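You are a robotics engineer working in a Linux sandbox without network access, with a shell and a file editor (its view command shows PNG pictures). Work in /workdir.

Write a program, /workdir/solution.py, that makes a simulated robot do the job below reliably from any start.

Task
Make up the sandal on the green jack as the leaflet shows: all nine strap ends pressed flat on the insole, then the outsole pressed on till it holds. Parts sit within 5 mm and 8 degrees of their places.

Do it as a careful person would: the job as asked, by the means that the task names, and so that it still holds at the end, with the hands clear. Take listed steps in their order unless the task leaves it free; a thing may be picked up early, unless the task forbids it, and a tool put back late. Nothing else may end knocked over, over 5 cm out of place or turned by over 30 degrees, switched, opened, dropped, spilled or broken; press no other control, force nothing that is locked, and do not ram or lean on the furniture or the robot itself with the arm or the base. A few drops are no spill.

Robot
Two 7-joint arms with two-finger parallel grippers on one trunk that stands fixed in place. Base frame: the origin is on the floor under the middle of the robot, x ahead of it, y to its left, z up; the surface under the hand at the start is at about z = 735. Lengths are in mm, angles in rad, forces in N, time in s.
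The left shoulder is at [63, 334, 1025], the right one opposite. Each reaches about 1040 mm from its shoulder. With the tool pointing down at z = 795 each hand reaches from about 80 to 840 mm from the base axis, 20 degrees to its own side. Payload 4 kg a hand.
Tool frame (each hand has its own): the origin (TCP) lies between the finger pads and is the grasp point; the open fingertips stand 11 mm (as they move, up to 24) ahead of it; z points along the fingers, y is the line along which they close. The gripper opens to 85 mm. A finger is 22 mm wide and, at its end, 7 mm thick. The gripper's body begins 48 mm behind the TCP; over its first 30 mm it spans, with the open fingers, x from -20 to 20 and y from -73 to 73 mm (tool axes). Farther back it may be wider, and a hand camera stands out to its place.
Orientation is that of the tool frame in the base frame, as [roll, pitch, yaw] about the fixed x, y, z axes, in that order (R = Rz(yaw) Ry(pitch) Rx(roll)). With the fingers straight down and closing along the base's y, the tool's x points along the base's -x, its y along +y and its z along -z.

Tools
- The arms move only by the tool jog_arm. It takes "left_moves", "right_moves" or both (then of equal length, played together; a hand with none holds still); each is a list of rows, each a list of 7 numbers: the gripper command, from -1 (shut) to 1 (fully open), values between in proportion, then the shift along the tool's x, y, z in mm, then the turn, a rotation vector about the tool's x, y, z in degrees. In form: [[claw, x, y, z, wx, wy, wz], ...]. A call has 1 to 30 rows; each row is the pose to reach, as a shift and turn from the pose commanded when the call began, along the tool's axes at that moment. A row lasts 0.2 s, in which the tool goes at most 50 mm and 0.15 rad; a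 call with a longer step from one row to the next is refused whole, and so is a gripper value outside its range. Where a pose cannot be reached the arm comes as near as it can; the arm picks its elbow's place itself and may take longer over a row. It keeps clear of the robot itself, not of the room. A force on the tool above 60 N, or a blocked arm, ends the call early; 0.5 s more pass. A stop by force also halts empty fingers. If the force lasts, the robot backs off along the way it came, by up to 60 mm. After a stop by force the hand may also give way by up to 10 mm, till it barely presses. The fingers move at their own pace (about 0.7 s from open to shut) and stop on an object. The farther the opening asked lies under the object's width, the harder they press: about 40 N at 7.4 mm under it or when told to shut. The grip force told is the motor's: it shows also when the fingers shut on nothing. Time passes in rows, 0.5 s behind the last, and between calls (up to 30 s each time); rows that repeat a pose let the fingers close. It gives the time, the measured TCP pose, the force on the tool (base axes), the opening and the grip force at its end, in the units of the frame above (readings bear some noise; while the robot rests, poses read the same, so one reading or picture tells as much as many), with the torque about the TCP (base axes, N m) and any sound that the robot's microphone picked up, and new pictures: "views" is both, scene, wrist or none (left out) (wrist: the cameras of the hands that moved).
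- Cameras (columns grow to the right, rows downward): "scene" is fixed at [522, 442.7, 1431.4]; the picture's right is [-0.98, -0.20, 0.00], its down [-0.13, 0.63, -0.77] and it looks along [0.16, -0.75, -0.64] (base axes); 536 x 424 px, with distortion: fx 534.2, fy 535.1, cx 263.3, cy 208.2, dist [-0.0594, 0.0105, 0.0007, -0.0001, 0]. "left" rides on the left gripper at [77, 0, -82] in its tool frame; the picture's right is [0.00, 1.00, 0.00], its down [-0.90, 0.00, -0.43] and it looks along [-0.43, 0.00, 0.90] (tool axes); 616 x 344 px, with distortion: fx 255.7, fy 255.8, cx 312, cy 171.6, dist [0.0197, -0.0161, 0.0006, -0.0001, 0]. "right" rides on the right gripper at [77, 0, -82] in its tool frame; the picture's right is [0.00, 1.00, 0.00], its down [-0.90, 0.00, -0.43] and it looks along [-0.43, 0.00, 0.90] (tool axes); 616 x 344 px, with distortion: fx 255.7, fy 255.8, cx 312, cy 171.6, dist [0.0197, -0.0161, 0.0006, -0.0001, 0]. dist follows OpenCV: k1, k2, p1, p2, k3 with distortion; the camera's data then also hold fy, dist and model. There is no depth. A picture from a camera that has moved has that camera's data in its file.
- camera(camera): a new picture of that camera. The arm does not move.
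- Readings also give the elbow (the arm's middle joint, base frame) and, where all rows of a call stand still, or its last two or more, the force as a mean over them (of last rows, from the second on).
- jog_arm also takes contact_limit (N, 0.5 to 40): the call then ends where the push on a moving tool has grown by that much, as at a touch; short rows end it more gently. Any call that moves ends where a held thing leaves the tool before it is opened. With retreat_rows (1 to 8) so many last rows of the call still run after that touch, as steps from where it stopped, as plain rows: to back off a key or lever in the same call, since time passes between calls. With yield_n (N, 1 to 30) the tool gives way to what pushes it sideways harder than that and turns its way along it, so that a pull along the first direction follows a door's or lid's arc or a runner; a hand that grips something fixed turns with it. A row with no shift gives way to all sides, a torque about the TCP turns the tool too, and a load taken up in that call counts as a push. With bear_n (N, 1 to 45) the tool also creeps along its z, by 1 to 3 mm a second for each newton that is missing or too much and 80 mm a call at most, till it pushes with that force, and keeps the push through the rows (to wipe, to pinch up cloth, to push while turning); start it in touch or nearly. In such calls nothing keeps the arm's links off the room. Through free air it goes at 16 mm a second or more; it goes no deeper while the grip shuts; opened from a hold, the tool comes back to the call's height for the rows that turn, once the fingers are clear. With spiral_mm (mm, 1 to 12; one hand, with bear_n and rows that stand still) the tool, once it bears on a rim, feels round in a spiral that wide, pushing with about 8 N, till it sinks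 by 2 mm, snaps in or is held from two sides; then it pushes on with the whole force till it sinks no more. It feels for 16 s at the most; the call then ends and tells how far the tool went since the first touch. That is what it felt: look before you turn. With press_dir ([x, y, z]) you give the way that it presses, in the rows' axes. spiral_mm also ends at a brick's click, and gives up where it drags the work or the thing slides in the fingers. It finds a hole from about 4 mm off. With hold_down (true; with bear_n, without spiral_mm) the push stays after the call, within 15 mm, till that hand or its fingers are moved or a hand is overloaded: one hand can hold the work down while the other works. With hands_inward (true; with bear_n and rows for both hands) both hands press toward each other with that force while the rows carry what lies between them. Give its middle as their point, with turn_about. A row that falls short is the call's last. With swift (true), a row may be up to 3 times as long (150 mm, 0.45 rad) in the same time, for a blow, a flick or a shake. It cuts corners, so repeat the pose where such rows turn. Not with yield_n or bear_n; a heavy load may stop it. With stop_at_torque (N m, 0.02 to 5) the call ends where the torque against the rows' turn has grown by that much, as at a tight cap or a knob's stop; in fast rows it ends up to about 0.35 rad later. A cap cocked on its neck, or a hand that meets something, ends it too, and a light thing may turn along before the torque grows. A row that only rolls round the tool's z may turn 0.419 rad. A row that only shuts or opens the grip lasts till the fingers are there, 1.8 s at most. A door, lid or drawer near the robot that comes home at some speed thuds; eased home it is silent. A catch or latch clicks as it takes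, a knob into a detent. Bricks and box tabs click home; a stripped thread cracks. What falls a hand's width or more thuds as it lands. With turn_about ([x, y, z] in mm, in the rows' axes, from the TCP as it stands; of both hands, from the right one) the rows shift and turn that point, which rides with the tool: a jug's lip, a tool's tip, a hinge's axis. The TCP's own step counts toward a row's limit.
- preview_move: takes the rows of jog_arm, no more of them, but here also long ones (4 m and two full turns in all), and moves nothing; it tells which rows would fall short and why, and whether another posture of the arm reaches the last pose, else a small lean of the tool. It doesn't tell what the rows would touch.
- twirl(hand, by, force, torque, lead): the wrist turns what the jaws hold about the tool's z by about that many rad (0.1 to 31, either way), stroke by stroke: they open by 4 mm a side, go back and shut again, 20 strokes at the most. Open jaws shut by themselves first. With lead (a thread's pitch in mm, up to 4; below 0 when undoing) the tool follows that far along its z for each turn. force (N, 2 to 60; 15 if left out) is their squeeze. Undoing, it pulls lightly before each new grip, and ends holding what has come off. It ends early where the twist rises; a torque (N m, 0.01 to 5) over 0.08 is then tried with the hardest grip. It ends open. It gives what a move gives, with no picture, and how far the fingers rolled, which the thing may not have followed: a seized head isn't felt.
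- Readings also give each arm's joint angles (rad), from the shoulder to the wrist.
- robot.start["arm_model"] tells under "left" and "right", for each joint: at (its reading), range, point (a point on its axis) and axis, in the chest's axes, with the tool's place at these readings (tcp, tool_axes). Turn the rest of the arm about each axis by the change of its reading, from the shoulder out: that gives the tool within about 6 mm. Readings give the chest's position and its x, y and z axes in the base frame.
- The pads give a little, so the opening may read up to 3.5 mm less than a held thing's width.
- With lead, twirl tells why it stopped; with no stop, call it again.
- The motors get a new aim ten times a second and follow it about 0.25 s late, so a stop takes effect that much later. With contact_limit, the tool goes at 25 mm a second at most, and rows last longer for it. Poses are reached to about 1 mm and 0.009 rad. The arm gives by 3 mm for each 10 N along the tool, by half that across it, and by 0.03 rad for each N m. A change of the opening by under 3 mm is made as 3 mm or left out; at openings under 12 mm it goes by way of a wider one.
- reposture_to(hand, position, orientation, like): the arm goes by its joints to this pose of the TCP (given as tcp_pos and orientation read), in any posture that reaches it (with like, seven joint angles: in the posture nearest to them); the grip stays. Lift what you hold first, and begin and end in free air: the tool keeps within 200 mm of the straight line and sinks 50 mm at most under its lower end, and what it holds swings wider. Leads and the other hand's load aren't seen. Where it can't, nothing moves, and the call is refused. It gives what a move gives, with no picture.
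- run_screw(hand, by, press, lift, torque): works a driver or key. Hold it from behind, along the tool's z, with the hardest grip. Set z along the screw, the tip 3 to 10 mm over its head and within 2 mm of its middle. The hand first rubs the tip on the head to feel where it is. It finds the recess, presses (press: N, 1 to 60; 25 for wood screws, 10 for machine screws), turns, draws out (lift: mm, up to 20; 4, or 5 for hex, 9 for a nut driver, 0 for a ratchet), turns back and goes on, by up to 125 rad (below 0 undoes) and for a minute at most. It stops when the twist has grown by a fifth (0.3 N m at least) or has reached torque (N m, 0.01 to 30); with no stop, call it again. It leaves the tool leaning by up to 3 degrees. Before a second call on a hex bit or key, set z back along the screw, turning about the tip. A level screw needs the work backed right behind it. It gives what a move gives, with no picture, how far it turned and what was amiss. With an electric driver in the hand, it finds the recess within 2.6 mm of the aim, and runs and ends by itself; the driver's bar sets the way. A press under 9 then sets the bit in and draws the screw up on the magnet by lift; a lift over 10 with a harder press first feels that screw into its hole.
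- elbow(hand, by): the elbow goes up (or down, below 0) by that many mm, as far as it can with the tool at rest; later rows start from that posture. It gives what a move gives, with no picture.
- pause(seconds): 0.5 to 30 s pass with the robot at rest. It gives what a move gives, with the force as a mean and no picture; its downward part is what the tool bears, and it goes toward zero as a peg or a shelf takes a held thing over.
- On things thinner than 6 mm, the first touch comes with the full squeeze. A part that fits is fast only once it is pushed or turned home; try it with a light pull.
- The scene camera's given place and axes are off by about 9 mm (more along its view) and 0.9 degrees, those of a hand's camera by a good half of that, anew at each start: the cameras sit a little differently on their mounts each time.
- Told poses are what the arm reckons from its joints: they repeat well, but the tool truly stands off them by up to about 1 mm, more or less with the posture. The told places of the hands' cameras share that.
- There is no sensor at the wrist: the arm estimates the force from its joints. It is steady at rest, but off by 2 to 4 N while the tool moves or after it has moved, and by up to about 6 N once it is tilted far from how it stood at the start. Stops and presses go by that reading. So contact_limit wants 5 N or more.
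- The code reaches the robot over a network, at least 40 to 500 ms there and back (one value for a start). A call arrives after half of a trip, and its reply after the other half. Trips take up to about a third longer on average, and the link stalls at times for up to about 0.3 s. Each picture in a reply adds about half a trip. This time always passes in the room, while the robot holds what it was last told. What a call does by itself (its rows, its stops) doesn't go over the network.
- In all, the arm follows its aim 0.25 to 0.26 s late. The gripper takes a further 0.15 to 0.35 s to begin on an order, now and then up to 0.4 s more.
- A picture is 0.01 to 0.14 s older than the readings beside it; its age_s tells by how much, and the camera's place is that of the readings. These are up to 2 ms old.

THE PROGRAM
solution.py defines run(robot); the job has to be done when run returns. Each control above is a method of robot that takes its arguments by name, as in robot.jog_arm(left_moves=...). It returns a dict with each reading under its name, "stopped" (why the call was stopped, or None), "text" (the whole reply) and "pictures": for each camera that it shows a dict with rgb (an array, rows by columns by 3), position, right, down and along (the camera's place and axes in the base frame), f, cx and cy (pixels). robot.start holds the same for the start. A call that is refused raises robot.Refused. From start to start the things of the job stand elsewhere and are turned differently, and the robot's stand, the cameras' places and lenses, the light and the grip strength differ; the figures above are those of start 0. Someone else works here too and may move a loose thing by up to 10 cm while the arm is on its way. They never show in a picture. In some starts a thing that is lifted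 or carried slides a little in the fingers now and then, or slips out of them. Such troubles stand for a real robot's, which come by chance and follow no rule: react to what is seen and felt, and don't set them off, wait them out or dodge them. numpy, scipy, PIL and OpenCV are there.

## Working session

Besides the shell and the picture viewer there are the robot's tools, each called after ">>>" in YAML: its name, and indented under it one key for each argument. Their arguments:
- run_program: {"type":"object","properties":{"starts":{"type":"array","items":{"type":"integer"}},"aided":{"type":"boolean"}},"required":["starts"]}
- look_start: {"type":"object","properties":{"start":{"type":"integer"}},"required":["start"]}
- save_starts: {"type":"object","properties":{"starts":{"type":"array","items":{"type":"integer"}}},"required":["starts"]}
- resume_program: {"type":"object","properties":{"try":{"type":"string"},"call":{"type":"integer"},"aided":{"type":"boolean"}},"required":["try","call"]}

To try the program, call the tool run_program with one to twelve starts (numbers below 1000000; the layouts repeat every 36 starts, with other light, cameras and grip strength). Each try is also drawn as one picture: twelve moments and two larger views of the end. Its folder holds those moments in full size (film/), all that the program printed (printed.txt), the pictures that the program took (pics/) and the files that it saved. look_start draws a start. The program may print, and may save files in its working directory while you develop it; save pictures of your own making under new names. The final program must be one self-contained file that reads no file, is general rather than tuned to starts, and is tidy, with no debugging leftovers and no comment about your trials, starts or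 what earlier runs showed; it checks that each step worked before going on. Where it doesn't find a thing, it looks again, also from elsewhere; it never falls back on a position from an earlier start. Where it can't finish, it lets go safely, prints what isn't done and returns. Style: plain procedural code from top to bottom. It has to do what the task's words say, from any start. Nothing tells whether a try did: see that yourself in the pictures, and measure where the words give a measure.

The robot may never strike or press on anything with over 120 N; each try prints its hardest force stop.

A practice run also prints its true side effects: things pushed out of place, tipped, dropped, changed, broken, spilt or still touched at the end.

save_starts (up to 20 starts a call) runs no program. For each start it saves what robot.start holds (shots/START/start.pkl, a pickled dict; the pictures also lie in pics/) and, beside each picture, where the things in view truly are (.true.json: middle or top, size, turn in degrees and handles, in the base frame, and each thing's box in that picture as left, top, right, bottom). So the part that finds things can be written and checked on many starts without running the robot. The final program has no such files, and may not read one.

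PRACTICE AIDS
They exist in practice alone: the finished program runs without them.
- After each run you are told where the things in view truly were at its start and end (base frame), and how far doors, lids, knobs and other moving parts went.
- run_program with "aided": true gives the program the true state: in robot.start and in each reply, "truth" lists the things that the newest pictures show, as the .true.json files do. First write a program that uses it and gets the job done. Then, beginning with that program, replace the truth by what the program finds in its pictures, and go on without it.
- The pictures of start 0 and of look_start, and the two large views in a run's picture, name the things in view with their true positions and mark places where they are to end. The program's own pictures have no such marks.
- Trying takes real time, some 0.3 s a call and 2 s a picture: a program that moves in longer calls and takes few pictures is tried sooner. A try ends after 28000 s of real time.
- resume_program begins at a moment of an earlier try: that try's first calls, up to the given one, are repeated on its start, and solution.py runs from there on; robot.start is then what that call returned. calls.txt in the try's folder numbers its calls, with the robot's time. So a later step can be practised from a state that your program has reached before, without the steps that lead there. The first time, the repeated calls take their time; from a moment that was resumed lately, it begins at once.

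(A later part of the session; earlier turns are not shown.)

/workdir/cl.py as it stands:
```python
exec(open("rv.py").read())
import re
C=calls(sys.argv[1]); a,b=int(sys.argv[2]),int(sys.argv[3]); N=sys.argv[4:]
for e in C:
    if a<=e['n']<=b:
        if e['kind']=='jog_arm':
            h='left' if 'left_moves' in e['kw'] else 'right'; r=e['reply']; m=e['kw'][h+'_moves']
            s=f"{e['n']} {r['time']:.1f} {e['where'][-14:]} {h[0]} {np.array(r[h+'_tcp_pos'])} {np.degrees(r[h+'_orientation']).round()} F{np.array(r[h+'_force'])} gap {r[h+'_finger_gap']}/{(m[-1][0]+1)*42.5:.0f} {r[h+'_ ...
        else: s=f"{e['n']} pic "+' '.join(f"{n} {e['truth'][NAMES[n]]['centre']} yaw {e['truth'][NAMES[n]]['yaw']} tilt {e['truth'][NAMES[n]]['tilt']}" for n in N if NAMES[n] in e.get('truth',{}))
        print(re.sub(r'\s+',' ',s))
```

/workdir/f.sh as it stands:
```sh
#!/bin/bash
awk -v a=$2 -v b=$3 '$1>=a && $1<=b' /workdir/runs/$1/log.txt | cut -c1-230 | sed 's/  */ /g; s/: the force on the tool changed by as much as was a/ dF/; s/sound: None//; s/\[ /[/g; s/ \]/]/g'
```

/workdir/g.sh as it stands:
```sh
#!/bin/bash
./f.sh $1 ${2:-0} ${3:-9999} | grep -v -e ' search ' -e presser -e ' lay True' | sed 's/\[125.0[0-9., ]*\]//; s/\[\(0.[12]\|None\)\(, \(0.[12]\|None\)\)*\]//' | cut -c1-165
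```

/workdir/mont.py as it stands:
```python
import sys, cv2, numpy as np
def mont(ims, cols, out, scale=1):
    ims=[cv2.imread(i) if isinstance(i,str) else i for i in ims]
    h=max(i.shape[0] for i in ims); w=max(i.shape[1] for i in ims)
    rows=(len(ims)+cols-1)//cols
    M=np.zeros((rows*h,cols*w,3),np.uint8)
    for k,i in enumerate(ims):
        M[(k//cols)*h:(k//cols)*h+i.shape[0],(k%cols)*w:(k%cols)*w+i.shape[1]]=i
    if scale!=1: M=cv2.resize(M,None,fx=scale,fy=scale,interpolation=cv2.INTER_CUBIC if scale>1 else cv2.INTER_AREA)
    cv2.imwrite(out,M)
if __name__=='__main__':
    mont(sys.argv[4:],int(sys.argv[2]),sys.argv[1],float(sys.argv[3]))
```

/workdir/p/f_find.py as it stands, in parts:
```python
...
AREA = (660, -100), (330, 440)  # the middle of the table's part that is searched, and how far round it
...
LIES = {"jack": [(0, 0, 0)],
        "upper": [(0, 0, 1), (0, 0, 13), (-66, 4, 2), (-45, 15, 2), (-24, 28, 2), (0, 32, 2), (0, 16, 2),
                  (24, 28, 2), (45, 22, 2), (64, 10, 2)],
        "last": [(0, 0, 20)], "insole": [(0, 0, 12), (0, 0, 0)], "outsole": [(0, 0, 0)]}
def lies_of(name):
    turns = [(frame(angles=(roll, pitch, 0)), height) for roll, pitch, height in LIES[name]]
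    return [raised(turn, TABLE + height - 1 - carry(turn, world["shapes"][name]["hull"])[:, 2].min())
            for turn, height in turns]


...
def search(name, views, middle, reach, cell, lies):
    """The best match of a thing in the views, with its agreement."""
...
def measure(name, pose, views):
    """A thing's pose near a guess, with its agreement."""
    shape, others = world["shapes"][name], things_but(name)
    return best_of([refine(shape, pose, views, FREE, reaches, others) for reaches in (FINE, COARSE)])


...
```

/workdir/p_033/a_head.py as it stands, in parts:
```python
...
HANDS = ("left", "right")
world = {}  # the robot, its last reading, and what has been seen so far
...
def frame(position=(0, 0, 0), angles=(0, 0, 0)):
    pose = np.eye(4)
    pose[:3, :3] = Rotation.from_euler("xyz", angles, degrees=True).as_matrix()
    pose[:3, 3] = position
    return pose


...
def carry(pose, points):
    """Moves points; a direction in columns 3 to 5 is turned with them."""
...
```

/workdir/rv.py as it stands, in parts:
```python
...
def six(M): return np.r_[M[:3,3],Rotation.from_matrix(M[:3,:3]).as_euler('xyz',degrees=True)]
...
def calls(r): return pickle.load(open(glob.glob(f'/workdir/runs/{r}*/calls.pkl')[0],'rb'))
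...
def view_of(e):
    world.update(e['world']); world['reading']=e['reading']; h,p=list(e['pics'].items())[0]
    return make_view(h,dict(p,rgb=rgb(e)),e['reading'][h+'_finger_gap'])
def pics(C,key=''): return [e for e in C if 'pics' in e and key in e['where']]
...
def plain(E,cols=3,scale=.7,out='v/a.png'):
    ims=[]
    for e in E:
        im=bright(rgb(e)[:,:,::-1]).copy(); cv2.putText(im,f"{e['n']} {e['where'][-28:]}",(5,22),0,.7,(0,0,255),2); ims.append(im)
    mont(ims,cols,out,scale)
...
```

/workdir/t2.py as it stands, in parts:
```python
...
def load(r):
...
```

```bash
cd /workdir && export OMP_NUM_THREADS=1 OPENBLAS_NUM_THREADS=1; grep -l "left the tool" runs/*/log.txt | while read f; do echo $f $(grep -B3 "left the tool" $f | grep -E "grip|left the tool" | cut -c1-150 | sed 's/the commanded pose//; s/score.*//'); done; ./g.sh 039_start1019 50 116 | cut -c1-180;  ./g.sh 039_start1018 228 272 | cut -c1-180
```

```text
runs/021_start9/log.txt 382 502s bond/place/take right stop: stopped in row 3 (right hand): the held thing left the tool; is now the measured one sound:
runs/025_start31/log.txt 275 531s grip outsole right True 277 533s bond/place/lay/travel right stop: row 4 (right hand): the held thing left the tool; sound: None F [0.2, -1.5, -0.3] at
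runs/026_start1/log.txt 266 501s bond/place/bring/grip left stop: row 3 (left hand): the held thing left the tool; i sound: None F [-1.3, 0.7, 1.6] at [
runs/026_start2/log.txt 254 531s bond/place/bring/grip left stop: row 3 (left hand): the held thing left the tool; i sound: None F [-1.7, 1.4, 0.3] at [
runs/026_start32/log.txt 61 147s grip insole left True 62 147s free_insole/bring/lay left stop: row 3 (left hand): the held thing left the tool; i sound: None F [-0.5, -1.0, 1.2] at [
runs/027_start11/log.txt 61 150s free_sole/bring/grip left stop: row 3 (left hand): the held thing left the tool; i sound: None F [2.5, -0.2, 0.9] at [71 83 178s free_sole/bring/lay left stop: row 1 (left hand): the held thing left the tool; i sound: None F [0.6, 1.5, 2.1] at [376.
runs/027_start3/log.txt 58 133s free_sole/bring/grip right stop: row 3 (right hand): the held thing left the tool; sound: None F [-0.3, -0.6, 2.3] at [ 87 185s free_sole/bring/grip right stop: row 4 (right hand): the held thing left the tool; sound: None F [-0.1, -0.8, 0.9] at [
runs/027_start32/log.txt 89 212s free_sole/bring/grip left stop: row 2 (left hand): the held thing left the tool; i sound: None F [-0.1, 0.2, 1.8] at [61
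runs/027_start33/log.txt 182 368s free_sole/bring/grip left stop: row 2 (left hand): the held thing left the tool; i sound: None F [0.8, 2.3, 1.0] at [76
runs/027_start4/log.txt 93 211s free_sole/bring/grip right stop: row 3 (right hand): the held thing left the tool; sound: None F [-1.9, -0.7, 2.8] at [
runs/027_start7/log.txt 88 206s free_sole/bring/grip left stop: row 3 (left hand): the held thing left the tool; i sound: None F [1.0, 0.4, 0.6] at [357 357 671s bond/place/bring/grip right stop: row 3 (right hand): the held thing left the tool; sound: None F [-1.7, 0.1, 2.6] at
runs/027_start8/log.txt 126 286s free_sole/bring/grip left stop: row 3 (left hand): the held thing left the tool; i sound: None F [2.4, 0.8, 3.1] at [67
runs/030_start12/log.txt 239 402s bond/place/bring/grip left stop: row 3 (left hand): the held thing left the tool; i sound: None F [-0.5, 3.0, 1.7] at [
runs/030_start13/log.txt 246 408s bond/place/bring/grip left stop: row 3 (left hand): the held thing left the tool; i sound: None F [-1.2, 1.0, -0.4] at
runs/033_start22/log.txt 259 426s bond/place/bring/grip right stop: row 6 (right hand): the held thing left the tool; sound: None F [-0.3, 2.2, 1.3] at
runs/033_start23/log.txt 152 286s grip insole right True 155 288s place/bring/lay/travel right stop: row 5 (right hand): the held thing left the tool; sound: None F [-0.3, -0.2, 1.0] a
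runs/033_start24/log.txt 232 392s grip outsole left True 233 392s bond/place/bring/lay left stop: row 4 (left hand): the held thing left the tool; i sound: None F [-1.9, -0.9, -1.2] at 265 455s grip outsole right True 266 455s bond/place/bring/lay right stop: row 3 (right hand): the held thing left the tool; sound: None F [-0.5, -0.5, -3.1] at
runs/033_start26/log.txt 250 506s grip outsole left True 253 509s bond/place/bring/lay/travel left stop: row 3 (left hand): the held thing left the tool; i sound: None F [0.2, 0.9, 0.2]
runs/034_start29/log.txt 539 937s grip outsole right True 545 943s bond/place/bring/lay/hover/travel right stop: row 3 (right hand): the held thing left the tool; sound: None F [0.3, 1.
runs/034_start30/log.txt 128 260s grip insole right True 129 260s place/bring/lay right stop: row 4 (right hand): the held thing left the tool; sound: None F [-0.5, 0.0, -2.0] at [769.
runs/039_start1021/log.txt 89 178s grip last right True 91 179s place/bring/lay/hover/travel right stop: row 1 (right hand): the held thing left the tool; sound: None F [-0.3, 1.4, -0
53 123s measure upper 0.59 rel [-110.1 59.4 34.3 0.4 -0.4 -98.5] err [0.9 0.6 -0.8 0.4 -0.3 -0.1] tilt 0
58 131s grip upper right False score 0.59 gap 24.8 0.1 roll 0 pitch -40 yaw -90 flip 1 cost 1.9
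64 140s measure upper 0.59 rel [-110.3 59.6 34.1 0.4 -0.3 -98.4] err [0.8 0.3 -1. 0.4 -0.2 -0.] tilt 0
70 153s grip upper right False score 0.51 gap 25.6 0.0 roll 0 pitch 40 yaw 90 flip 1 cost 3.4
76 165s measure upper 0.57 rel [-110.2 59.8 34.2 0.4 -0.3 -98.4] err [0.5 0.5 -0.9 0.4 -0.2 -0.] tilt 0
81 177s grip upper right False score 0.60 gap 24.8 0.0 roll 0 pitch 20 yaw -90 flip 0 cost 4.3
88 189s measure upper 0.60 rel [-110.2 59.7 34.1 0.3 -0.4 -98.4] err [0.6 0.4 -1. 0.2 -0.3 -0.1] tilt 0
93 196s grip upper right False score 0.60 gap 25.2 0.1 roll 0 pitch -40 yaw -90 flip 1 cost 5.1
99 206s measure upper 0.58 rel [-110.3 59.6 34.1 0.3 -0.4 -98.4] err [0.8 0.4 -1. 0.3 -0.2 -0.] tilt 0
106 222s measure upper 0.53 rel [-109.9 59.9 34.2 0.5 -0.4 -98.4] err [-0.3 -0.2 -0.9 0.4 -0.3 0.1] tilt 0
114 239s grip upper left True score 0.52 gap 14.1 37.0 roll -0 pitch -20 yaw 90 flip 1 cost 3.5
232 459s measure outsole 0.93 rel [82.8 145. 9.4 -0. -0.5 97.] err [0.8 0.3 1.7 -0. -0.5 -0.3] tilt 0
234 465s grip outsole right False score 0.01 gap 73.9 0.1 roll -0 pitch -10 yaw -0 flip 0 cost -1.9
241 479s measure outsole 0.07 rel [83.6 135. 9.4 18.1 -0.8 99.] err [-50.7 -39.4 1.7 18.1 -0.8 -8.3] tilt 0
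241 479s measure outsole 0.91 rel [31.3 172.2 9.6 1. -0.6 107.] err [0.3 -0.6 1.9 1. -0.6 -0.3] tilt 0
247 490s measure outsole 0.92 rel [30.8 172.3 9.6 0. -0.6 107.2] err [0.6 -0.1 1.9 0. -0.6 -0.1] tilt 0
252 501s bond/place/bring/grip right stop: row 4 (right hand) dF  F [-0.9, 0.0, 2.1] at [649.1, -1.7, 779.8] gap 73.9
253 503s bond/place/bring/grip right stop: row 3 (right hand) dF  F [0.3, -0.1, 2.3] at [649.2, -1.8, 779.8] gap 73.9
255 508s grip outsole right False score 0.82 gap 73.9 0.0 roll 0 pitch 10 yaw -0 flip 0 cost -0.3
262 522s measure outsole 0.92 rel [30.8 172.3 9.6 -0.1 -0.4 107.1] err [0.6 -0.1 1.9 -0.1 -0.4 -0.1] tilt 0
268 533s bond/place/bring/grip right stop: row 4 (right hand) dF  F [-1.6, 1.3, 0.2] at [651.2, -6.8, 781.7] gap 73.9
270 539s grip outsole right True score 0.83 gap 44.5 14.1 roll -0 pitch -30 yaw -0 flip 0 cost 0.1
```

```bash
cd /workdir && export OMP_NUM_THREADS=1 OPENBLAS_NUM_THREADS=1; python cl.py 039_start1019 54 58; python cl.py 039_start1019 66 70;  python cl.py 039_start1019 78 81; echo; python cl.py 039_start1018 250 254;  python cl.py 039_start1018 267 270
cat > t.py <<'E'
exec(open("rv.py").read())
C=calls("039_start1019")
E=[e for e in pics(C,'grip') if e['n']<70][:2]
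C=calls("039_start1018")
E+=[e for e in pics(C) if e['n'] in (249,250)][:1]
C=calls("039_start1021")
E+=[e for e in pics(C) if e['n'] in (96,98,100)]
plain(E,2,.8)
E
python t.py
```

```text
54 126.5 ng/grip/travel r [459.4 -65.9 903.6] [-178. -39. 3.] F[-1.9 2.4 0.1] gap 24.8/25 0.1N n14 
55 pic 
56 127.7 ace/bring/grip r [459.9 -67.6 901.2] [-178. -38. 3.] F[-1.4 2.3 -0.6] gap 24.8/25 0.0N n22 
57 129.4 ng/grip/let_go r [459.7 -67.4 901.4] [-178. -38. 3.] F[-1.4 2.3 -0.6] gap 24.8/25 0.2N n5 
58 130.8 ng/grip/let_go r [459.8 -69. 947. ] [-178. -38. 3.] F[-1.7 2.9 -0.8] gap 24.8/25 0.1N n4 
66 148.5 ng/grip/travel r [458.9 -64.4 908.4] [168. 38. 169.] F[ 0.3 3. -2. ] gap 25.6/25 0.1N n3 
67 pic 
68 149.7 ace/bring/grip r [459. -66.1 906.3] [168. 38. 169.] F[-0.2 3.4 -1.3] gap 25.6/25 0.1N n23 
69 151.4 ng/grip/let_go r [459. -66. 906.5] [168. 38. 169.] F[-0.2 3.5 -1.3] gap 25.6/25 0.1N n5 
70 152.8 ng/grip/let_go r [458.7 -73.2 950.3] [168. 38. 169.] F[-2.8 3.9 -0.8] gap 25.6/25 0.0N n4 
78 pic 
79 173.8 ace/bring/grip r [523.8 -63.8 815.3] [180. 12. 1.] F[-0.7 -0.4 1.4] gap 24.8/25 0.1N n25 
80 175.5 ng/grip/let_go r [523.7 -63.9 815.5] [180. 12. 1.] F[-0.8 -0.5 1.4] gap 24.8/25 0.0N n5 
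81 176.7 ng/grip/let_go r [524.7 -64.9 838.3] [180. 12. 0.] F[-1.4 0.3 1.2] gap 24.8/25 0.0N n4 

250 499.6 ng/grip/settle r [650.3 -2.4 788.6] [180. 10. 111.] F[-0.7 -0.1 2.4] gap 73.9/74 0.0N n3 
251 500.9 ng/grip/settle r [649.6 -2.8 788.3] [-180. 10. 111.] F[ 0.4 -0.2 2.7] gap 73.9/74 0.0N n2 
252 502.6 ace/bring/grip r [649.1 -1.7 779.8] [-180. 10. 111.] F[-0.9 0. 2.1] gap 73.9/74 0.6N n7 row 4 (right hand): the force on the tool 
253 504.0 ace/bring/grip r [649.2 -1.8 779.8] [-180. 10. 111.] F[ 0.3 -0.1 2.3] gap 73.9/74 0.0N n6 row 3 (right hand): the force on the tool 
254 505.9 ng/grip/let_go r [649.2 -1.8 779.9] [180. 10. 111.] F[ 0.4 -0.3 2.3] gap 73.9/74 0.5N n5 
267 532.9 ng/grip/settle r [651.6 -7.8 789.4] [-179. -30. 111.] F[-1.1 1.8 -0.1] gap 73.9/74 0.1N n2 
268 534.6 ace/bring/grip r [651.2 -6.8 781.7] [-179. -30. 111.] F[-1.6 1.3 0.2] gap 73.9/74 0.4N n7 row 4 (right hand): the force on the tool 
269 536.6 ace/bring/grip r [651.7 -7.6 759.3] [179. -30. 111.] F[-2.2 1.3 0.4] gap 73.9/74 0.1N n6 
270 539.2 ace/bring/grip r [652.7 -7.8 761.8] [179. -30. 111.] F[-0.4 0.6 2.4] gap 44.5/40 14.1N n6 
```

View /workdir/v/a.png

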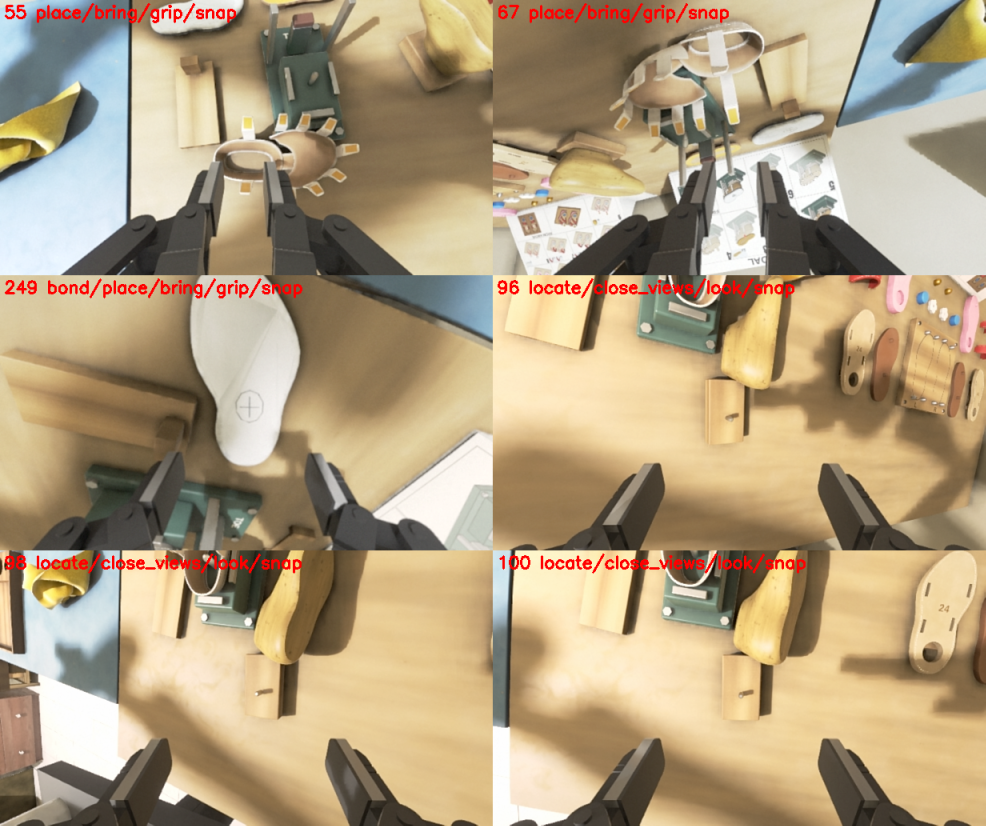

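```bash
cd /workdir && export OMP_NUM_THREADS=1 OPENBLAS_NUM_THREADS=1; cat > t.py <<'E'
exec(open("rv.py").read())
C=calls("039_start1019")
for e in C:
    if e['kind']=='jog_arm' and 'right_moves' in e['kw'] and (e['n']<15 or 36<e['n']<82):
        r=e['reply']; print(e['n'],e['where'][-18:],np.array(r['right_tcp_pos']).round(),r['right_joint angles'],np.array(r['right_elbow']).round())
for n in (54,56):
    t=C[n-1]['reply']['text']; print([l for l in t.split('\n') if not l.startswith(('left_','right_','chest'))])
print(C[53]['reply']['left_joint angles'],C[53]['reply']['left_elbow'],C[53]['reply']['left_tcp_pos'])
S=pickle.load(open('shots/0/start.pkl','rb')); print(S['arm_model']['right']['range'])
E
python t.py
```

```text
3 survey/look/travel [ 442. -400. 1014.] [1.491, -0.052, 1.733, 2.009, -0.035, 0.833, 0.274] [  71. -346. 1445.]
4 survey/look/travel [ 442. -400. 1014.] [1.489, -0.052, 1.731, 2.009, -0.035, 0.833, 0.274] [  71. -346. 1445.]
6 survey/look/travel [ 601. -402. 1014.] [2.292, -0.555, 2.105, 1.55, 0.569, 1.025, -0.281] [ 214. -483. 1385.]
8 survey/look/travel [ 761. -400. 1014.] [2.688, -0.908, 2.225, 0.836, 0.735, 1.332, -0.175] [ 362. -460. 1288.]
10 survey/look/travel [ 763. -161. 1016.] [3.06, -1.112, 1.665, 0.707, 1.375, 1.607, -0.634] [ 434. -349. 1217.]
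12 survey/look/travel [ 602. -160. 1015.] [2.765, -0.894, 1.614, 1.454, 1.155, 1.47, -1.079] [ 365. -438. 1294.]
14 survey/look/travel [ 442. -161. 1015.] [2.552, -0.674, 1.4, 1.916, 0.976, 1.34, -1.389] [ 280. -465. 1357.]
39 d_jack/look/travel [ 569. -122.  908.] [2.855, -0.908, 1.838, 1.698, 1.216, 1.189, -1.318] [ 378. -410. 1289.]
41 d_jack/look/travel [576. -94. 921.] [3.056, -1.141, 1.676, 2.028, 1.967, 1.707, -2.66] [ 440. -350. 1206.]
43 d_jack/look/travel [ 576. -100.  920.] [3.061, -1.166, 1.648, 1.995, 1.941, 1.756, -2.592] [ 444. -349. 1196.]
44 d_jack/look/travel [ 576. -100.  920.] [3.061, -1.166, 1.648, 1.995, 1.941, 1.756, -2.594] [ 444. -348. 1196.]
46 d_jack/look/travel [ 528. -124.  901.] [2.869, -1.101, 1.574, 2.162, 1.805, 1.518, -1.934] [ 422. -419. 1221.]
48 _views/look/travel [ 513. -106.  905.] [3.06, -1.08, 1.679, 2.215, 1.876, 1.676, -2.309] [ 428. -348. 1229.]
50 _views/look/travel [ 448. -146.  918.] [2.461, -1.339, 1.152, 2.241, 1.466, 1.337, -1.721] [ 383. -580. 1127.]
52 _views/look/travel [449. -88. 904.] [2.941, -1.127, 1.429, 1.983, 1.403, 1.583, -1.813] [ 432. -394. 1211.]
54 /bring/grip/travel [459. -66. 904.] [3.061, -1.033, 1.592, 2.248, 1.759, 1.536, -2.142] [ 418. -347. 1246.]
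56 place/bring/grip [460. -68. 901.] [3.06, -1.038, 1.595, 2.253, 1.765, 1.536, -2.145] [ 419. -348. 1244.]
57 /bring/grip/let_go [460. -67. 901.] [3.06, -1.037, 1.595, 2.253, 1.765, 1.536, -2.145] [ 419. -348. 1244.]
58 /bring/grip/let_go [460. -69. 947.] [3.004, -0.965, 1.478, 2.196, 1.649, 1.545, -2.042] [ 400. -366. 1270.]
59 _views/look/travel [459. -66. 945.] [3.067, -0.85, 1.627, 2.217, 1.663, 1.449, -2.194] [ 372. -341. 1307.]
61 _views/look/travel [ 449. -146.  918.] [2.402, -1.206, 1.267, 2.239, 1.426, 1.141, -1.684] [ 355. -587. 1181.]
63 _views/look/travel [448. -88. 904.] [2.929, -1.002, 1.55, 1.983, 1.335, 1.424, -1.778] [ 406. -393. 1257.]
65 /bring/grip/travel [459. -64. 908.] [3.058, -0.953, 1.648, 2.257, 1.752, 1.44, 0.787] [ 399. -346. 1274.]
66 /bring/grip/travel [459. -64. 908.] [3.058, -0.953, 1.648, 2.257, 1.751, 1.44, 0.785] [ 399. -346. 1274.]
68 place/bring/grip [459. -66. 906.] [3.056, -0.956, 1.651, 2.262, 1.758, 1.44, 0.782] [ 400. -347. 1272.]
69 /bring/grip/let_go [459. -66. 906.] [3.056, -0.956, 1.651, 2.262, 1.758, 1.44, 0.782] [ 400. -347. 1272.]
70 /bring/grip/let_go [459. -73. 950.] [2.971, -0.871, 1.534, 2.218, 1.635, 1.424, 0.894] [ 375. -373. 1301.]
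71 _views/look/travel [459. -70. 949.] [3.058, -0.874, 1.588, 2.239, 1.688, 1.499, 0.476] [ 379. -345. 1299.]
73 _views/look/travel [ 447. -146.  919.] [2.327, -0.922, 1.491, 2.248, 1.306, 0.771, -1.593] [ 295. -564. 1284.]
75 _views/look/travel [448. -88. 903.] [2.941, -0.792, 1.778, 1.981, 1.197, 1.154, -1.669] [ 352. -376. 1325.]
77 /bring/grip/travel [470. -81. 905.] [3.06, -0.991, 1.632, 2.129, 1.623, 1.518, -2.26] [ 408. -347. 1261.]
79 place/bring/grip [524. -64. 815.] [3.061, -1.401, 1.593, 1.262, 1.203, 1.691, -1.187] [ 473. -352. 1102.]
80 /bring/grip/let_go [524. -64. 816.] [3.06, -1.401, 1.595, 1.264, 1.203, 1.691, -1.187] [ 473. -352. 1102.]
81 /bring/grip/let_go [525. -65. 838.] [3.063, -1.3, 1.696, 1.246, 1.079, 1.639, -1.147] [ 463. -349. 1144.]
['time: 126.5', 'right hand out of reach, approached as far as the arm can: row 9 (row 9: joint 1 at its end (1 is at the shoulder); short by 5.0 mm and 0.07 rad)', "right joints allow a turn about the tool's z of: [0.873, -5.236]"]
['time: 127.7', 'right hand out of reach, approached as far as the arm can: row 1 (row 1: joint 1 at its end (1 is at the shoulder); short by 3.0 mm and 0.0 rad)', "right joints allow a turn about the tool's z of: [0.873, -5.236]"]
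[-0.096, 0.082, 0.52, 1.831, -0.038, 1.236, 0.628] [97.1, 340.0, 1444.2] [341.4, 510.7, 1031.9]
[[-3.05433, 3.05433], [-2.19911, 2.19911], [-3.05433, 3.05433], [0.03491, 2.53073], [-3.05433, 3.05433], [-2.04204, 2.04204], [-3.05433, 3.05433]]
```

```bash
cd /workdir && export OMP_NUM_THREADS=1 OPENBLAS_NUM_THREADS=1; cat > t_post.py <<'E'
exec(open("rv.py").read())
import re
for r in sorted(glob.glob('runs/0*/calls.pkl')):
    if int(r[5:8])<int(sys.argv[1]): continue
    C=pickle.load(open(r,'rb'))
    if len(C)<150: continue
    s=r[5:-10].replace('_start','/')
    for h in HANDS:
        J=np.array([e['reply'][h+'_joint angles'] for e in C if e['kind']=='jog_arm'])
        s+=f" | j1 {J[:,0].min():.1f} {J[:,0].max():.1f} j2 {J[:,1].min():.1f} j3 {abs(J[:,2]).max():.1f} j5 {abs(J[:,4]).max():.1f}"
    why=[]
    for e in C:
        m=re.search(r'out of reach.*?\(row \d+: ([^;(]*).*?short by ([\d.]+) mm and ([\d.]+)',e['reply'].get('text',''))
        if m: why.append(m.group(1)[:14].strip().replace('joint ','j').replace(' at its','')+('L' if 'look' in e['where'] else ''))
    print(s,{w:why.count(w) for w in set(why)})
E
python t_post.py 30; python - <<'E'
import pickle,glob,numpy as np
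J=np.array([[pickle.load(open(f,'rb'))[h+'_joint angles'] for h in('left','right')] for f in glob.glob('/workdir/shots/*/start.pkl')])
print(J.min(0),J.max(0))
E
```

```text
030/10 | j1 -0.4 1.1 j2 0.1 j3 1.0 j5 1.6 | j1 -0.2 1.7 j2 0.0 j3 1.2 j5 1.1 {}
030/12 | j1 -0.5 1.2 j2 0.1 j3 1.1 j5 1.0 | j1 -0.9 1.2 j2 0.1 j3 1.5 j5 1.2 {}
030/13 | j1 -0.1 1.2 j2 0.1 j3 0.8 j5 0.3 | j1 -0.7 1.3 j2 0.0 j3 1.3 j5 1.0 {}
030/14 | j1 -0.2 1.4 j2 -0.3 j3 1.7 j5 0.7 | j1 -0.8 1.5 j2 -0.4 j3 1.6 j5 1.0 {}
030/32 | j1 -1.2 1.1 j2 0.1 j3 1.2 j5 1.2 | j1 -0.4 1.2 j2 0.0 j3 1.0 j5 0.8 {}
030/4 | j1 -0.5 1.1 j2 0.1 j3 1.0 j5 1.5 | j1 -0.1 1.2 j2 0.0 j3 1.2 j5 1.0 {}
031/14 | j1 -0.2 1.2 j2 0.1 j3 0.8 j5 0.6 | j1 -0.8 1.1 j2 0.1 j3 1.3 j5 1.1 {}
031/15 | j1 -0.3 1.1 j2 0.1 j3 0.9 j5 0.7 | j1 -0.8 1.1 j2 0.1 j3 1.3 j5 1.2 {}
031/16 | j1 -0.7 1.4 j2 0.1 j3 1.1 j5 1.0 | j1 -0.5 1.3 j2 -0.0 j3 0.8 j5 1.3 {}
031/17 | j1 -0.4 1.0 j2 0.1 j3 1.0 j5 0.9 | j1 -0.8 1.2 j2 0.1 j3 1.3 j5 1.2 {}
031/18 | j1 -0.3 1.2 j2 0.1 j3 0.9 j5 0.8 | j1 -1.0 1.2 j2 0.1 j3 1.5 j5 1.2 {}
031/19 | j1 -0.4 1.2 j2 0.1 j3 0.9 j5 0.8 | j1 -0.2 1.5 j2 0.0 j3 1.2 j5 1.3 {}
031/32 | j1 -1.2 1.1 j2 0.1 j3 1.2 j5 1.2 | j1 -0.4 1.1 j2 0.0 j3 0.8 j5 1.3 {}
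031/34 | j1 -0.7 1.4 j2 0.1 j3 0.8 j5 1.6 | j1 -0.6 1.3 j2 0.0 j3 1.4 j5 1.1 {}
033/21 | j1 -0.5 1.1 j2 0.1 j3 1.0 j5 0.9 | j1 -1.0 1.2 j2 0.1 j3 1.6 j5 1.2 {}
033/22 | j1 -0.6 1.1 j2 0.1 j3 1.0 j5 1.6 | j1 -0.5 1.2 j2 0.0 j3 1.3 j5 1.0 {}
033/23 | j1 -0.3 1.2 j2 0.1 j3 0.8 j5 0.9 | j1 -0.9 1.2 j2 0.1 j3 1.4 j5 1.2 {}
033/24 | j1 -0.5 1.3 j2 0.1 j3 0.8 j5 1.7 | j1 -0.2 1.4 j2 0.0 j3 1.2 j5 1.1 {}
033/25 | j1 -0.2 1.4 j2 -0.3 j3 1.7 j5 0.9 | j1 -0.9 1.4 j2 0.0 j3 1.4 j5 1.0 {}
033/26 | j1 -0.4 1.1 j2 0.1 j3 1.0 j5 0.9 | j1 -0.5 1.3 j2 0.0 j3 0.8 j5 1.3 {}
033/27 | j1 -0.2 1.2 j2 0.1 j3 0.8 j5 0.6 | j1 -0.8 1.3 j2 0.1 j3 1.4 j5 1.1 {}
033/28 | j1 -0.3 1.1 j2 0.1 j3 0.9 j5 1.6 | j1 -0.9 1.5 j2 0.1 j3 1.4 j5 1.1 {}
034/24 | j1 -0.2 1.3 j2 0.1 j3 0.9 j5 1.7 | j1 -0.3 1.4 j2 0.0 j3 1.2 j5 1.2 {}
034/25 | j1 -0.3 1.2 j2 0.1 j3 0.9 j5 1.7 | j1 -0.9 1.2 j2 0.1 j3 1.4 j5 0.8 {}
034/26 | j1 -0.5 1.1 j2 0.1 j3 1.0 j5 1.5 | j1 -0.5 1.3 j2 0.0 j3 0.7 j5 1.3 {}
034/29 | j1 -0.5 1.0 j2 0.1 j3 1.1 j5 1.5 | j1 -0.8 1.6 j2 0.1 j3 1.4 j5 2.0 {}
034/30 | j1 -0.4 1.0 j2 0.1 j3 1.0 j5 0.8 | j1 -0.7 1.1 j2 0.1 j3 1.2 j5 1.2 {}
034/35 | j1 -0.5 1.0 j2 0.1 j3 1.1 j5 0.9 | j1 -0.9 1.0 j2 0.1 j3 1.5 j5 1.2 {}
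037/35 | j1 0.2 1.0 j2 0.6 j3 0.5 j5 0.6 | j1 -0.2 -0.2 j2 0.1 j3 0.5 j5 0.0 {}
038/101 | j1 -0.3 1.1 j2 0.1 j3 0.9 j5 0.7 | j1 -0.7 1.4 j2 0.1 j3 1.2 j5 1.9 {}
038/104 | j1 -1.1 1.1 j2 0.1 j3 1.2 j5 1.2 | j1 -0.4 1.0 j2 0.0 j3 0.7 j5 1.3 {}
038/106 | j1 -0.4 1.4 j2 0.1 j3 0.9 j5 0.7 | j1 -0.5 1.1 j2 0.0 j3 1.3 j5 1.1 {}
038/108 | j1 -0.1 1.3 j2 0.1 j3 1.0 j5 1.6 | j1 -0.2 1.3 j2 0.0 j3 1.2 j5 1.1 {}
038/109 | j1 -0.3 1.2 j2 0.1 j3 0.9 j5 0.8 | j1 -0.8 1.2 j2 0.1 j3 1.3 j5 1.2 {}
038/110 | j1 -0.6 1.0 j2 0.1 j3 1.0 j5 1.0 | j1 -0.5 1.5 j2 0.0 j3 1.0 j5 1.3 {}
038/111 | j1 -0.1 1.3 j2 0.1 j3 0.7 j5 1.6 | j1 -0.0 1.7 j2 0.0 j3 1.3 j5 1.8 {}
038/112 | j1 -0.3 1.6 j2 0.1 j3 0.9 j5 1.5 | j1 -0.8 1.0 j2 0.1 j3 1.4 j5 0.6 {}
039/1013 | j1 -0.2 1.2 j2 0.1 j3 0.8 j5 0.6 | j1 -0.4 1.3 j2 0.0 j3 1.4 j5 1.2 {}
039/1014 | j1 -0.3 1.2 j2 0.1 j3 0.8 j5 1.6 | j1 -0.2 1.4 j2 0.0 j3 1.3 j5 1.1 {}
039/1015 | j1 -0.2 1.2 j2 0.1 j3 0.8 j5 0.6 | j1 -0.4 1.2 j2 0.0 j3 1.4 j5 1.2 {}
039/1016 | j1 -0.4 1.2 j2 0.1 j3 1.0 j5 0.9 | j1 -0.8 1.2 j2 0.1 j3 1.3 j5 1.2 {}
039/1017 | j1 -0.4 1.2 j2 0.1 j3 0.8 j5 1.7 | j1 -0.3 2.1 j2 -0.6 j3 1.7 j5 1.0 {}
039/1018 | j1 -0.2 1.2 j2 0.1 j3 0.8 j5 1.6 | j1 -0.8 1.4 j2 0.1 j3 1.4 j5 1.0 {}
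039/1019 | j1 -0.2 1.5 j2 0.1 j3 0.9 j5 0.7 | j1 -0.2 3.1 j2 -1.4 j3 2.2 j5 2.0 {'j1': 9, 'j1L': 10}
039/1020 | j1 -0.3 1.3 j2 0.1 j3 0.9 j5 1.1 | j1 -0.6 1.2 j2 0.0 j3 0.9 j5 1.2 {}
039/1021 | j1 0.3 1.7 j2 0.0 j3 1.5 j5 0.7 | j1 -0.8 1.3 j2 0.0 j3 1.4 j5 1.0 {}
039/1022 | j1 -0.4 1.1 j2 0.1 j3 1.0 j5 0.8 | j1 -0.3 1.2 j2 0.0 j3 1.3 j5 1.2 {}
[[-0.529  0.29  -1.203  0.735 -0.187  1.283 -2.45 ]
 [-1.03  -0.55  -1.607  1.344 -0.51   1.299 -2.756]] [[0.859 0.705 0.454 1.56  0.452 1.707 2.608]
 [1.951 0.689 1.388 1.681 0.675 1.665 2.693]]
```

```bash
cd /workdir && export OMP_NUM_THREADS=1 OPENBLAS_NUM_THREADS=1; cp -r p p_039; cat > t.py <<'E'
exec(open("rv.py").read())
from scipy.spatial import ConvexHull
from scipy.optimize import minimize
from scipy.ndimage import binary_fill_holes
sh=world['shapes']['last']
P=sh['skin'][...,:3].reshape(-1,3); P=P[ConvexHull(P).vertices]
com=(np.argwhere(binary_fill_holes(sh['grid']))+sh['corner']).mean(0); print(com)
def h(a): return -((P-com)@frame(angles=(a[0],a[1],0))[2,:3]).min()
rng=np.random.default_rng(0); res={}
for _ in range(400):
    a=np.array([rng.uniform(-180,180),np.degrees(np.arcsin(rng.uniform(-1,1)))])
    for st in (2,1,.5):
        while True:
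            c=[a+st*np.array([np.cos(t),np.sin(t)]) for t in np.arange(0,6.28,.2)]; v=[h(x) for x in c]
            if min(v)>=h(a)-1e-6: break
            a=c[int(np.argmin(v))]
    u=frame(angles=(a[0],a[1],0))[2,:3]; a=np.degrees([np.arctan2(u[1],u[2]),-np.arcsin(u[0])])
    res.setdefault(tuple((a/6).round()),[]).append((*a,h(a),-(P@u).min()))
for k,v in sorted(res.items(),key=lambda x:-len(x[1]))[:10]: print(len(v),np.mean(v,0))
print([(r,round(min(h((r,p)) for p in range(-30,40)),1)) for r in range(-180,181,15)])
C=calls("039_start1021")
V=[view_of(e) for e in pics(C) if e['n'] in (96,98,100)]
LIES['last']=[(0,0,20),(61,5,0),(-66,5,0),(0,33,0),(180,0,0)]
t=time.time(); s,p=search('last',V,(495,-293),(130,130),2,lies_of('last')); print(s,six(p),time.time()-t)
s,p=measure('last',p,V); print(s,six(p))
V=[view_of(e) for e in pics(C,'survey') if 100<e['n']<128]
t=time.time(); s,p=search('last',V,*AREA,3,lies_of('last')); print(len(V),s,six(p),time.time()-t)
E
python t.py
```

```text
[-8.3 -0.5  5.9]
152 [71.  -0.2 25.6 24.2]
124 [-72.5  -0.8  24.7  22.5]
47 [-179.9   -0.    25.7   31.6]
34 [179.9  -0.   25.7  31.6]
20 [-0.   0.1 37.4 31.5]
10 [80.4 -3.1 25.9 25.9]
6 [83.1 -3.8 26.  26.4]
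3 [ 1.9 35.2 37.5 28. ]
2 [-4.8 34.5 37.6 28. ]
2 [79.9 -2.9 25.9 25.8]
[(-180, np.float64(25.6)), (-165, np.float64(31.0)), (-150, np.float64(34.1)), (-135, np.float64(34.8)), (-120, np.float64(33.2)), (-105, np.float64(30.3)), (-90, np.float64(26.3)), (-75, np.float64(25.1)), (-60, np.float64(28.1)), (-45, np.float64(33.4)), (-30, np.float64(36.4)), (-15, np.float64(37.5)), (0, np.float64(37.4)), (15, np.float64(37.3)), (30, np.float64(36.2)), (45, np.float64(33.6)), (60, np.float64(28.7)), (75, np.float64(25.9)), (90, np.float64(26.5)), (105, np.float64(30.2)), (120, np.float64(33.0)), (135, np.float64(34.7)), (150, np.float64(34.1)), (165, np.float64(30.9)), (180, np.float64(25.6))]
0.7529642638802839 [ 568.1 -324.   758.4   60.9    9.7  -13.1] 0.8870449066162109
0.7529340800630743 [ 568.1 -324.   758.4   60.9    9.8  -13.1]
12 0.7451462693507795 [ 568.  -324.5  758.3   61.3   10.3  -13.3] 2.8413496017456055
```

```bash
cd /workdir && export OMP_NUM_THREADS=1 OPENBLAS_NUM_THREADS=1; cat resume.py; cat x.py; cat > t.py <<'E'
exec(open("rv.py").read())
sh=world['shapes']['last']
P=sh['skin'][...,:3].reshape(-1,3)
for x0 in (-48,-40,-30):
  S=P[abs(P[:,0]-x0)<11]
  for r in (35,45,55,65,-35,-45,-55,-65):
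    R=frame(angles=(-r,0,0)); L=carry(inv(R),S); s=np.sign(r)
    B=L[(s*L[:,1]).argmin()]; tip=B[2]-7; K=L[L[:,2]>tip]; A=K[(s*K[:,1]).argmax()]
    mid=carry(R,(x0,(A[1]+B[1])/2,tip))
    print(x0,r,'B',carry(R,B),'A',carry(R,A),'w %.1f'%abs(A[1]-B[1]),'mid',mid)
E
python t.py
```

```text
import sys,pickle,glob,base64,zlib
r,n=sys.argv[1],int(sys.argv[2])
C=pickle.load(open(glob.glob(f'runs/{r}*/calls.pkl')[0],'rb'))
e=[e for e in C if 'pics' in e and e['n']<=n][-1]; W=e['world']
W['arm']=pickle.load(open('shots/0/start.pkl','rb'))['arm_model']
for c in C:
    if c['n']<=n:
        for h in('left','right'):
            if h+'_moves' in c['kw']: W['grip'][h]=c['kw'][h+'_moves'][-1][0]
print(f'''
import base64
def begin(robot):
    world.update(pickle.loads(base64.b64decode({base64.b64encode(pickle.dumps(W))!r})))
    world.update(robot=robot, reading=robot.start, chest=np.array([0,0,1024.8])); LOG['n']={n}
    world["shapes"] = dict(jack=jack_shape(), upper=upper_shape(), last=last_shape(), insole=insole_shape(), outsole=outsole_shape())
    world.update(grasps={{name: list(grasps(name)) for name in ORDER}}, failed={{name: [] for name in ORDER}})
    world["reading"]=robot.pause(seconds=.5)
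''')
_rub=rub; MODE={}
def rub(h,p):
    if MODE['rub']: _rub(h,p)
def _run(robot):
    begin(robot); world['shapes']['upper']=upper_shape(STRAPS); hand='left'; MID=(-26.15,1.35,34.5); T={}
    def truth():
        for roll in (-25,25,0): look(hand,world['poses']['outsole'][:3,3],235,(roll,0,0)); T.update(LOG['truth'])
    truth()
    for off in (1.8,-1.8,2.4,-2.4,1.8,-1.8):
        for r in (0,1):
            MODE['rub']=r
            world['poses']['outsole']=true_pose('outsole',T); U=true_pose('upper',T)
            seat=world['poses']['jack']@SEATS['outsole']; seat=seat@frame((0,carry(inv(seat)@U,MID)[1]+off,0))
            plan=plan_for('outsole',seat,hand)
            if not grip('outsole',plan): return
            lay(plan['hand'],seat); park(other(hand)); truth(); O=true_pose('outsole',T)
            say('RESULT',off,r,'mid %.1f'%carry(inv(O)@true_pose('upper',T),MID)[1],'before %.1f'%carry(inv(O)@U,MID)[1],T[NAMES['outsole']]['centre'][2],T[NAMES['outsole']]['tilt'],*[rel(true_pose(n,T))[[0,1,5]] for n in ('upper','insole','outsole')])
-48 35 B [-38.5 -20.4  31.5] A [-37.2  21.3  -5.4] w 55.4 mid [-48.   -1.7   9.9]
-48 45 B [-38.5 -20.4  31.5] A [-37.   18.2 -14.1] w 59.6 mid [-48.   -4.3   5.5]
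-48 55 B [-38.5 -20.4  31.5] A [-38.1  13.1 -27.2] w 67.3 mid [-48.   -6.8  -0.1]
-48 65 B [-38.5 -20.4  31.5] A [-37.1  11.3 -31.5] w 70.5 mid [-48.  -11.8  -3.4]
-48 -35 B [-38.7  19.2  31.5] A [-37.2 -23.   -5.4] w 55.7 mid [-48.    0.4   9.8]
-48 -45 B [-38.7  19.2  31.5] A [-37.  -19.4 -14.1] w 59.6 mid [-48.    3.1   5.5]
-48 -55 B [-38.7  19.2  31.5] A [-38.1 -14.5 -27.2] w 67.4 mid [-48.    5.6  -0.1]
-48 -65 B [-38.7  19.2  31.5] A [-37.1 -12.8 -31.5] w 70.6 mid [-48.   10.6  -3.5]
-40 35 B [-32.2 -20.9  31.5] A [-32.7  21.4  -5.4] w 55.8 mid [-40.   -2.    9.8]
-40 45 B [-32.2 -20.9  31.5] A [-29.2  18.  -16.3] w 61.3 mid [-40.   -4.1   4.9]
-40 55 B [-32.2 -20.9  31.5] A [-29.4  13.7 -27.2] w 67.9 mid [-40.   -7.1  -0.3]
-40 65 B [-32.2 -20.9  31.5] A [-29.4  11.6 -31.5] w 70.8 mid [-40.  -12.2  -3.6]
-40 -35 B [-38.7  19.2  31.5] A [-30.4 -23.4  -5.4] w 56.1 mid [-40.    0.2   9.7]
-40 -45 B [-38.7  19.2  31.5] A [-29.2 -19.  -16.3] w 60.8 mid [-40.    2.7   5.1]
-40 -55 B [-38.7  19.2  31.5] A [-29.4 -14.7 -27.2] w 67.5 mid [-40.    5.6  -0.2]
-40 -65 B [-38.7  19.2  31.5] A [-31.  -13.  -31.5] w 70.7 mid [-40.   10.6  -3.5]
-30 35 B [-21.9 -21.1  31.5] A [-32.7  21.4  -5.4] w 56.0 mid [-30.   -2.1   9.7]
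-30 45 B [-21.9 -21.1  31.5] A [-25.4  18.1 -16.3] w 61.5 mid [-30.   -4.3   4.8]
-30 55 B [-21.9 -21.1  31.5] A [-24.6  13.8 -27.2] w 68.1 mid [-30.   -7.3  -0.4]
-30 65 B [-21.9 -21.1  31.5] A [-20.   11.8 -31.5] w 71.0 mid [-30.  -12.4  -3.6]
-30 -35 B [-38.7  19.2  31.5] A [-25.6 -23.6  -5.4] w 56.3 mid [-30.    0.2   9.6]
-30 -45 B [-38.7  19.2  31.5] A [-19.6 -19.5 -16.3] w 61.1 mid [-30.    2.5   4.9]
-30 -55 B [-38.7  19.2  31.5] A [-19.8 -14.9 -27.2] w 67.6 mid [-30.    5.6  -0.2]
-30 -65 B [-38.7  19.2  31.5] A [-31.  -13.  -31.5] w 70.7 mid [-30.   10.6  -3.5]
```

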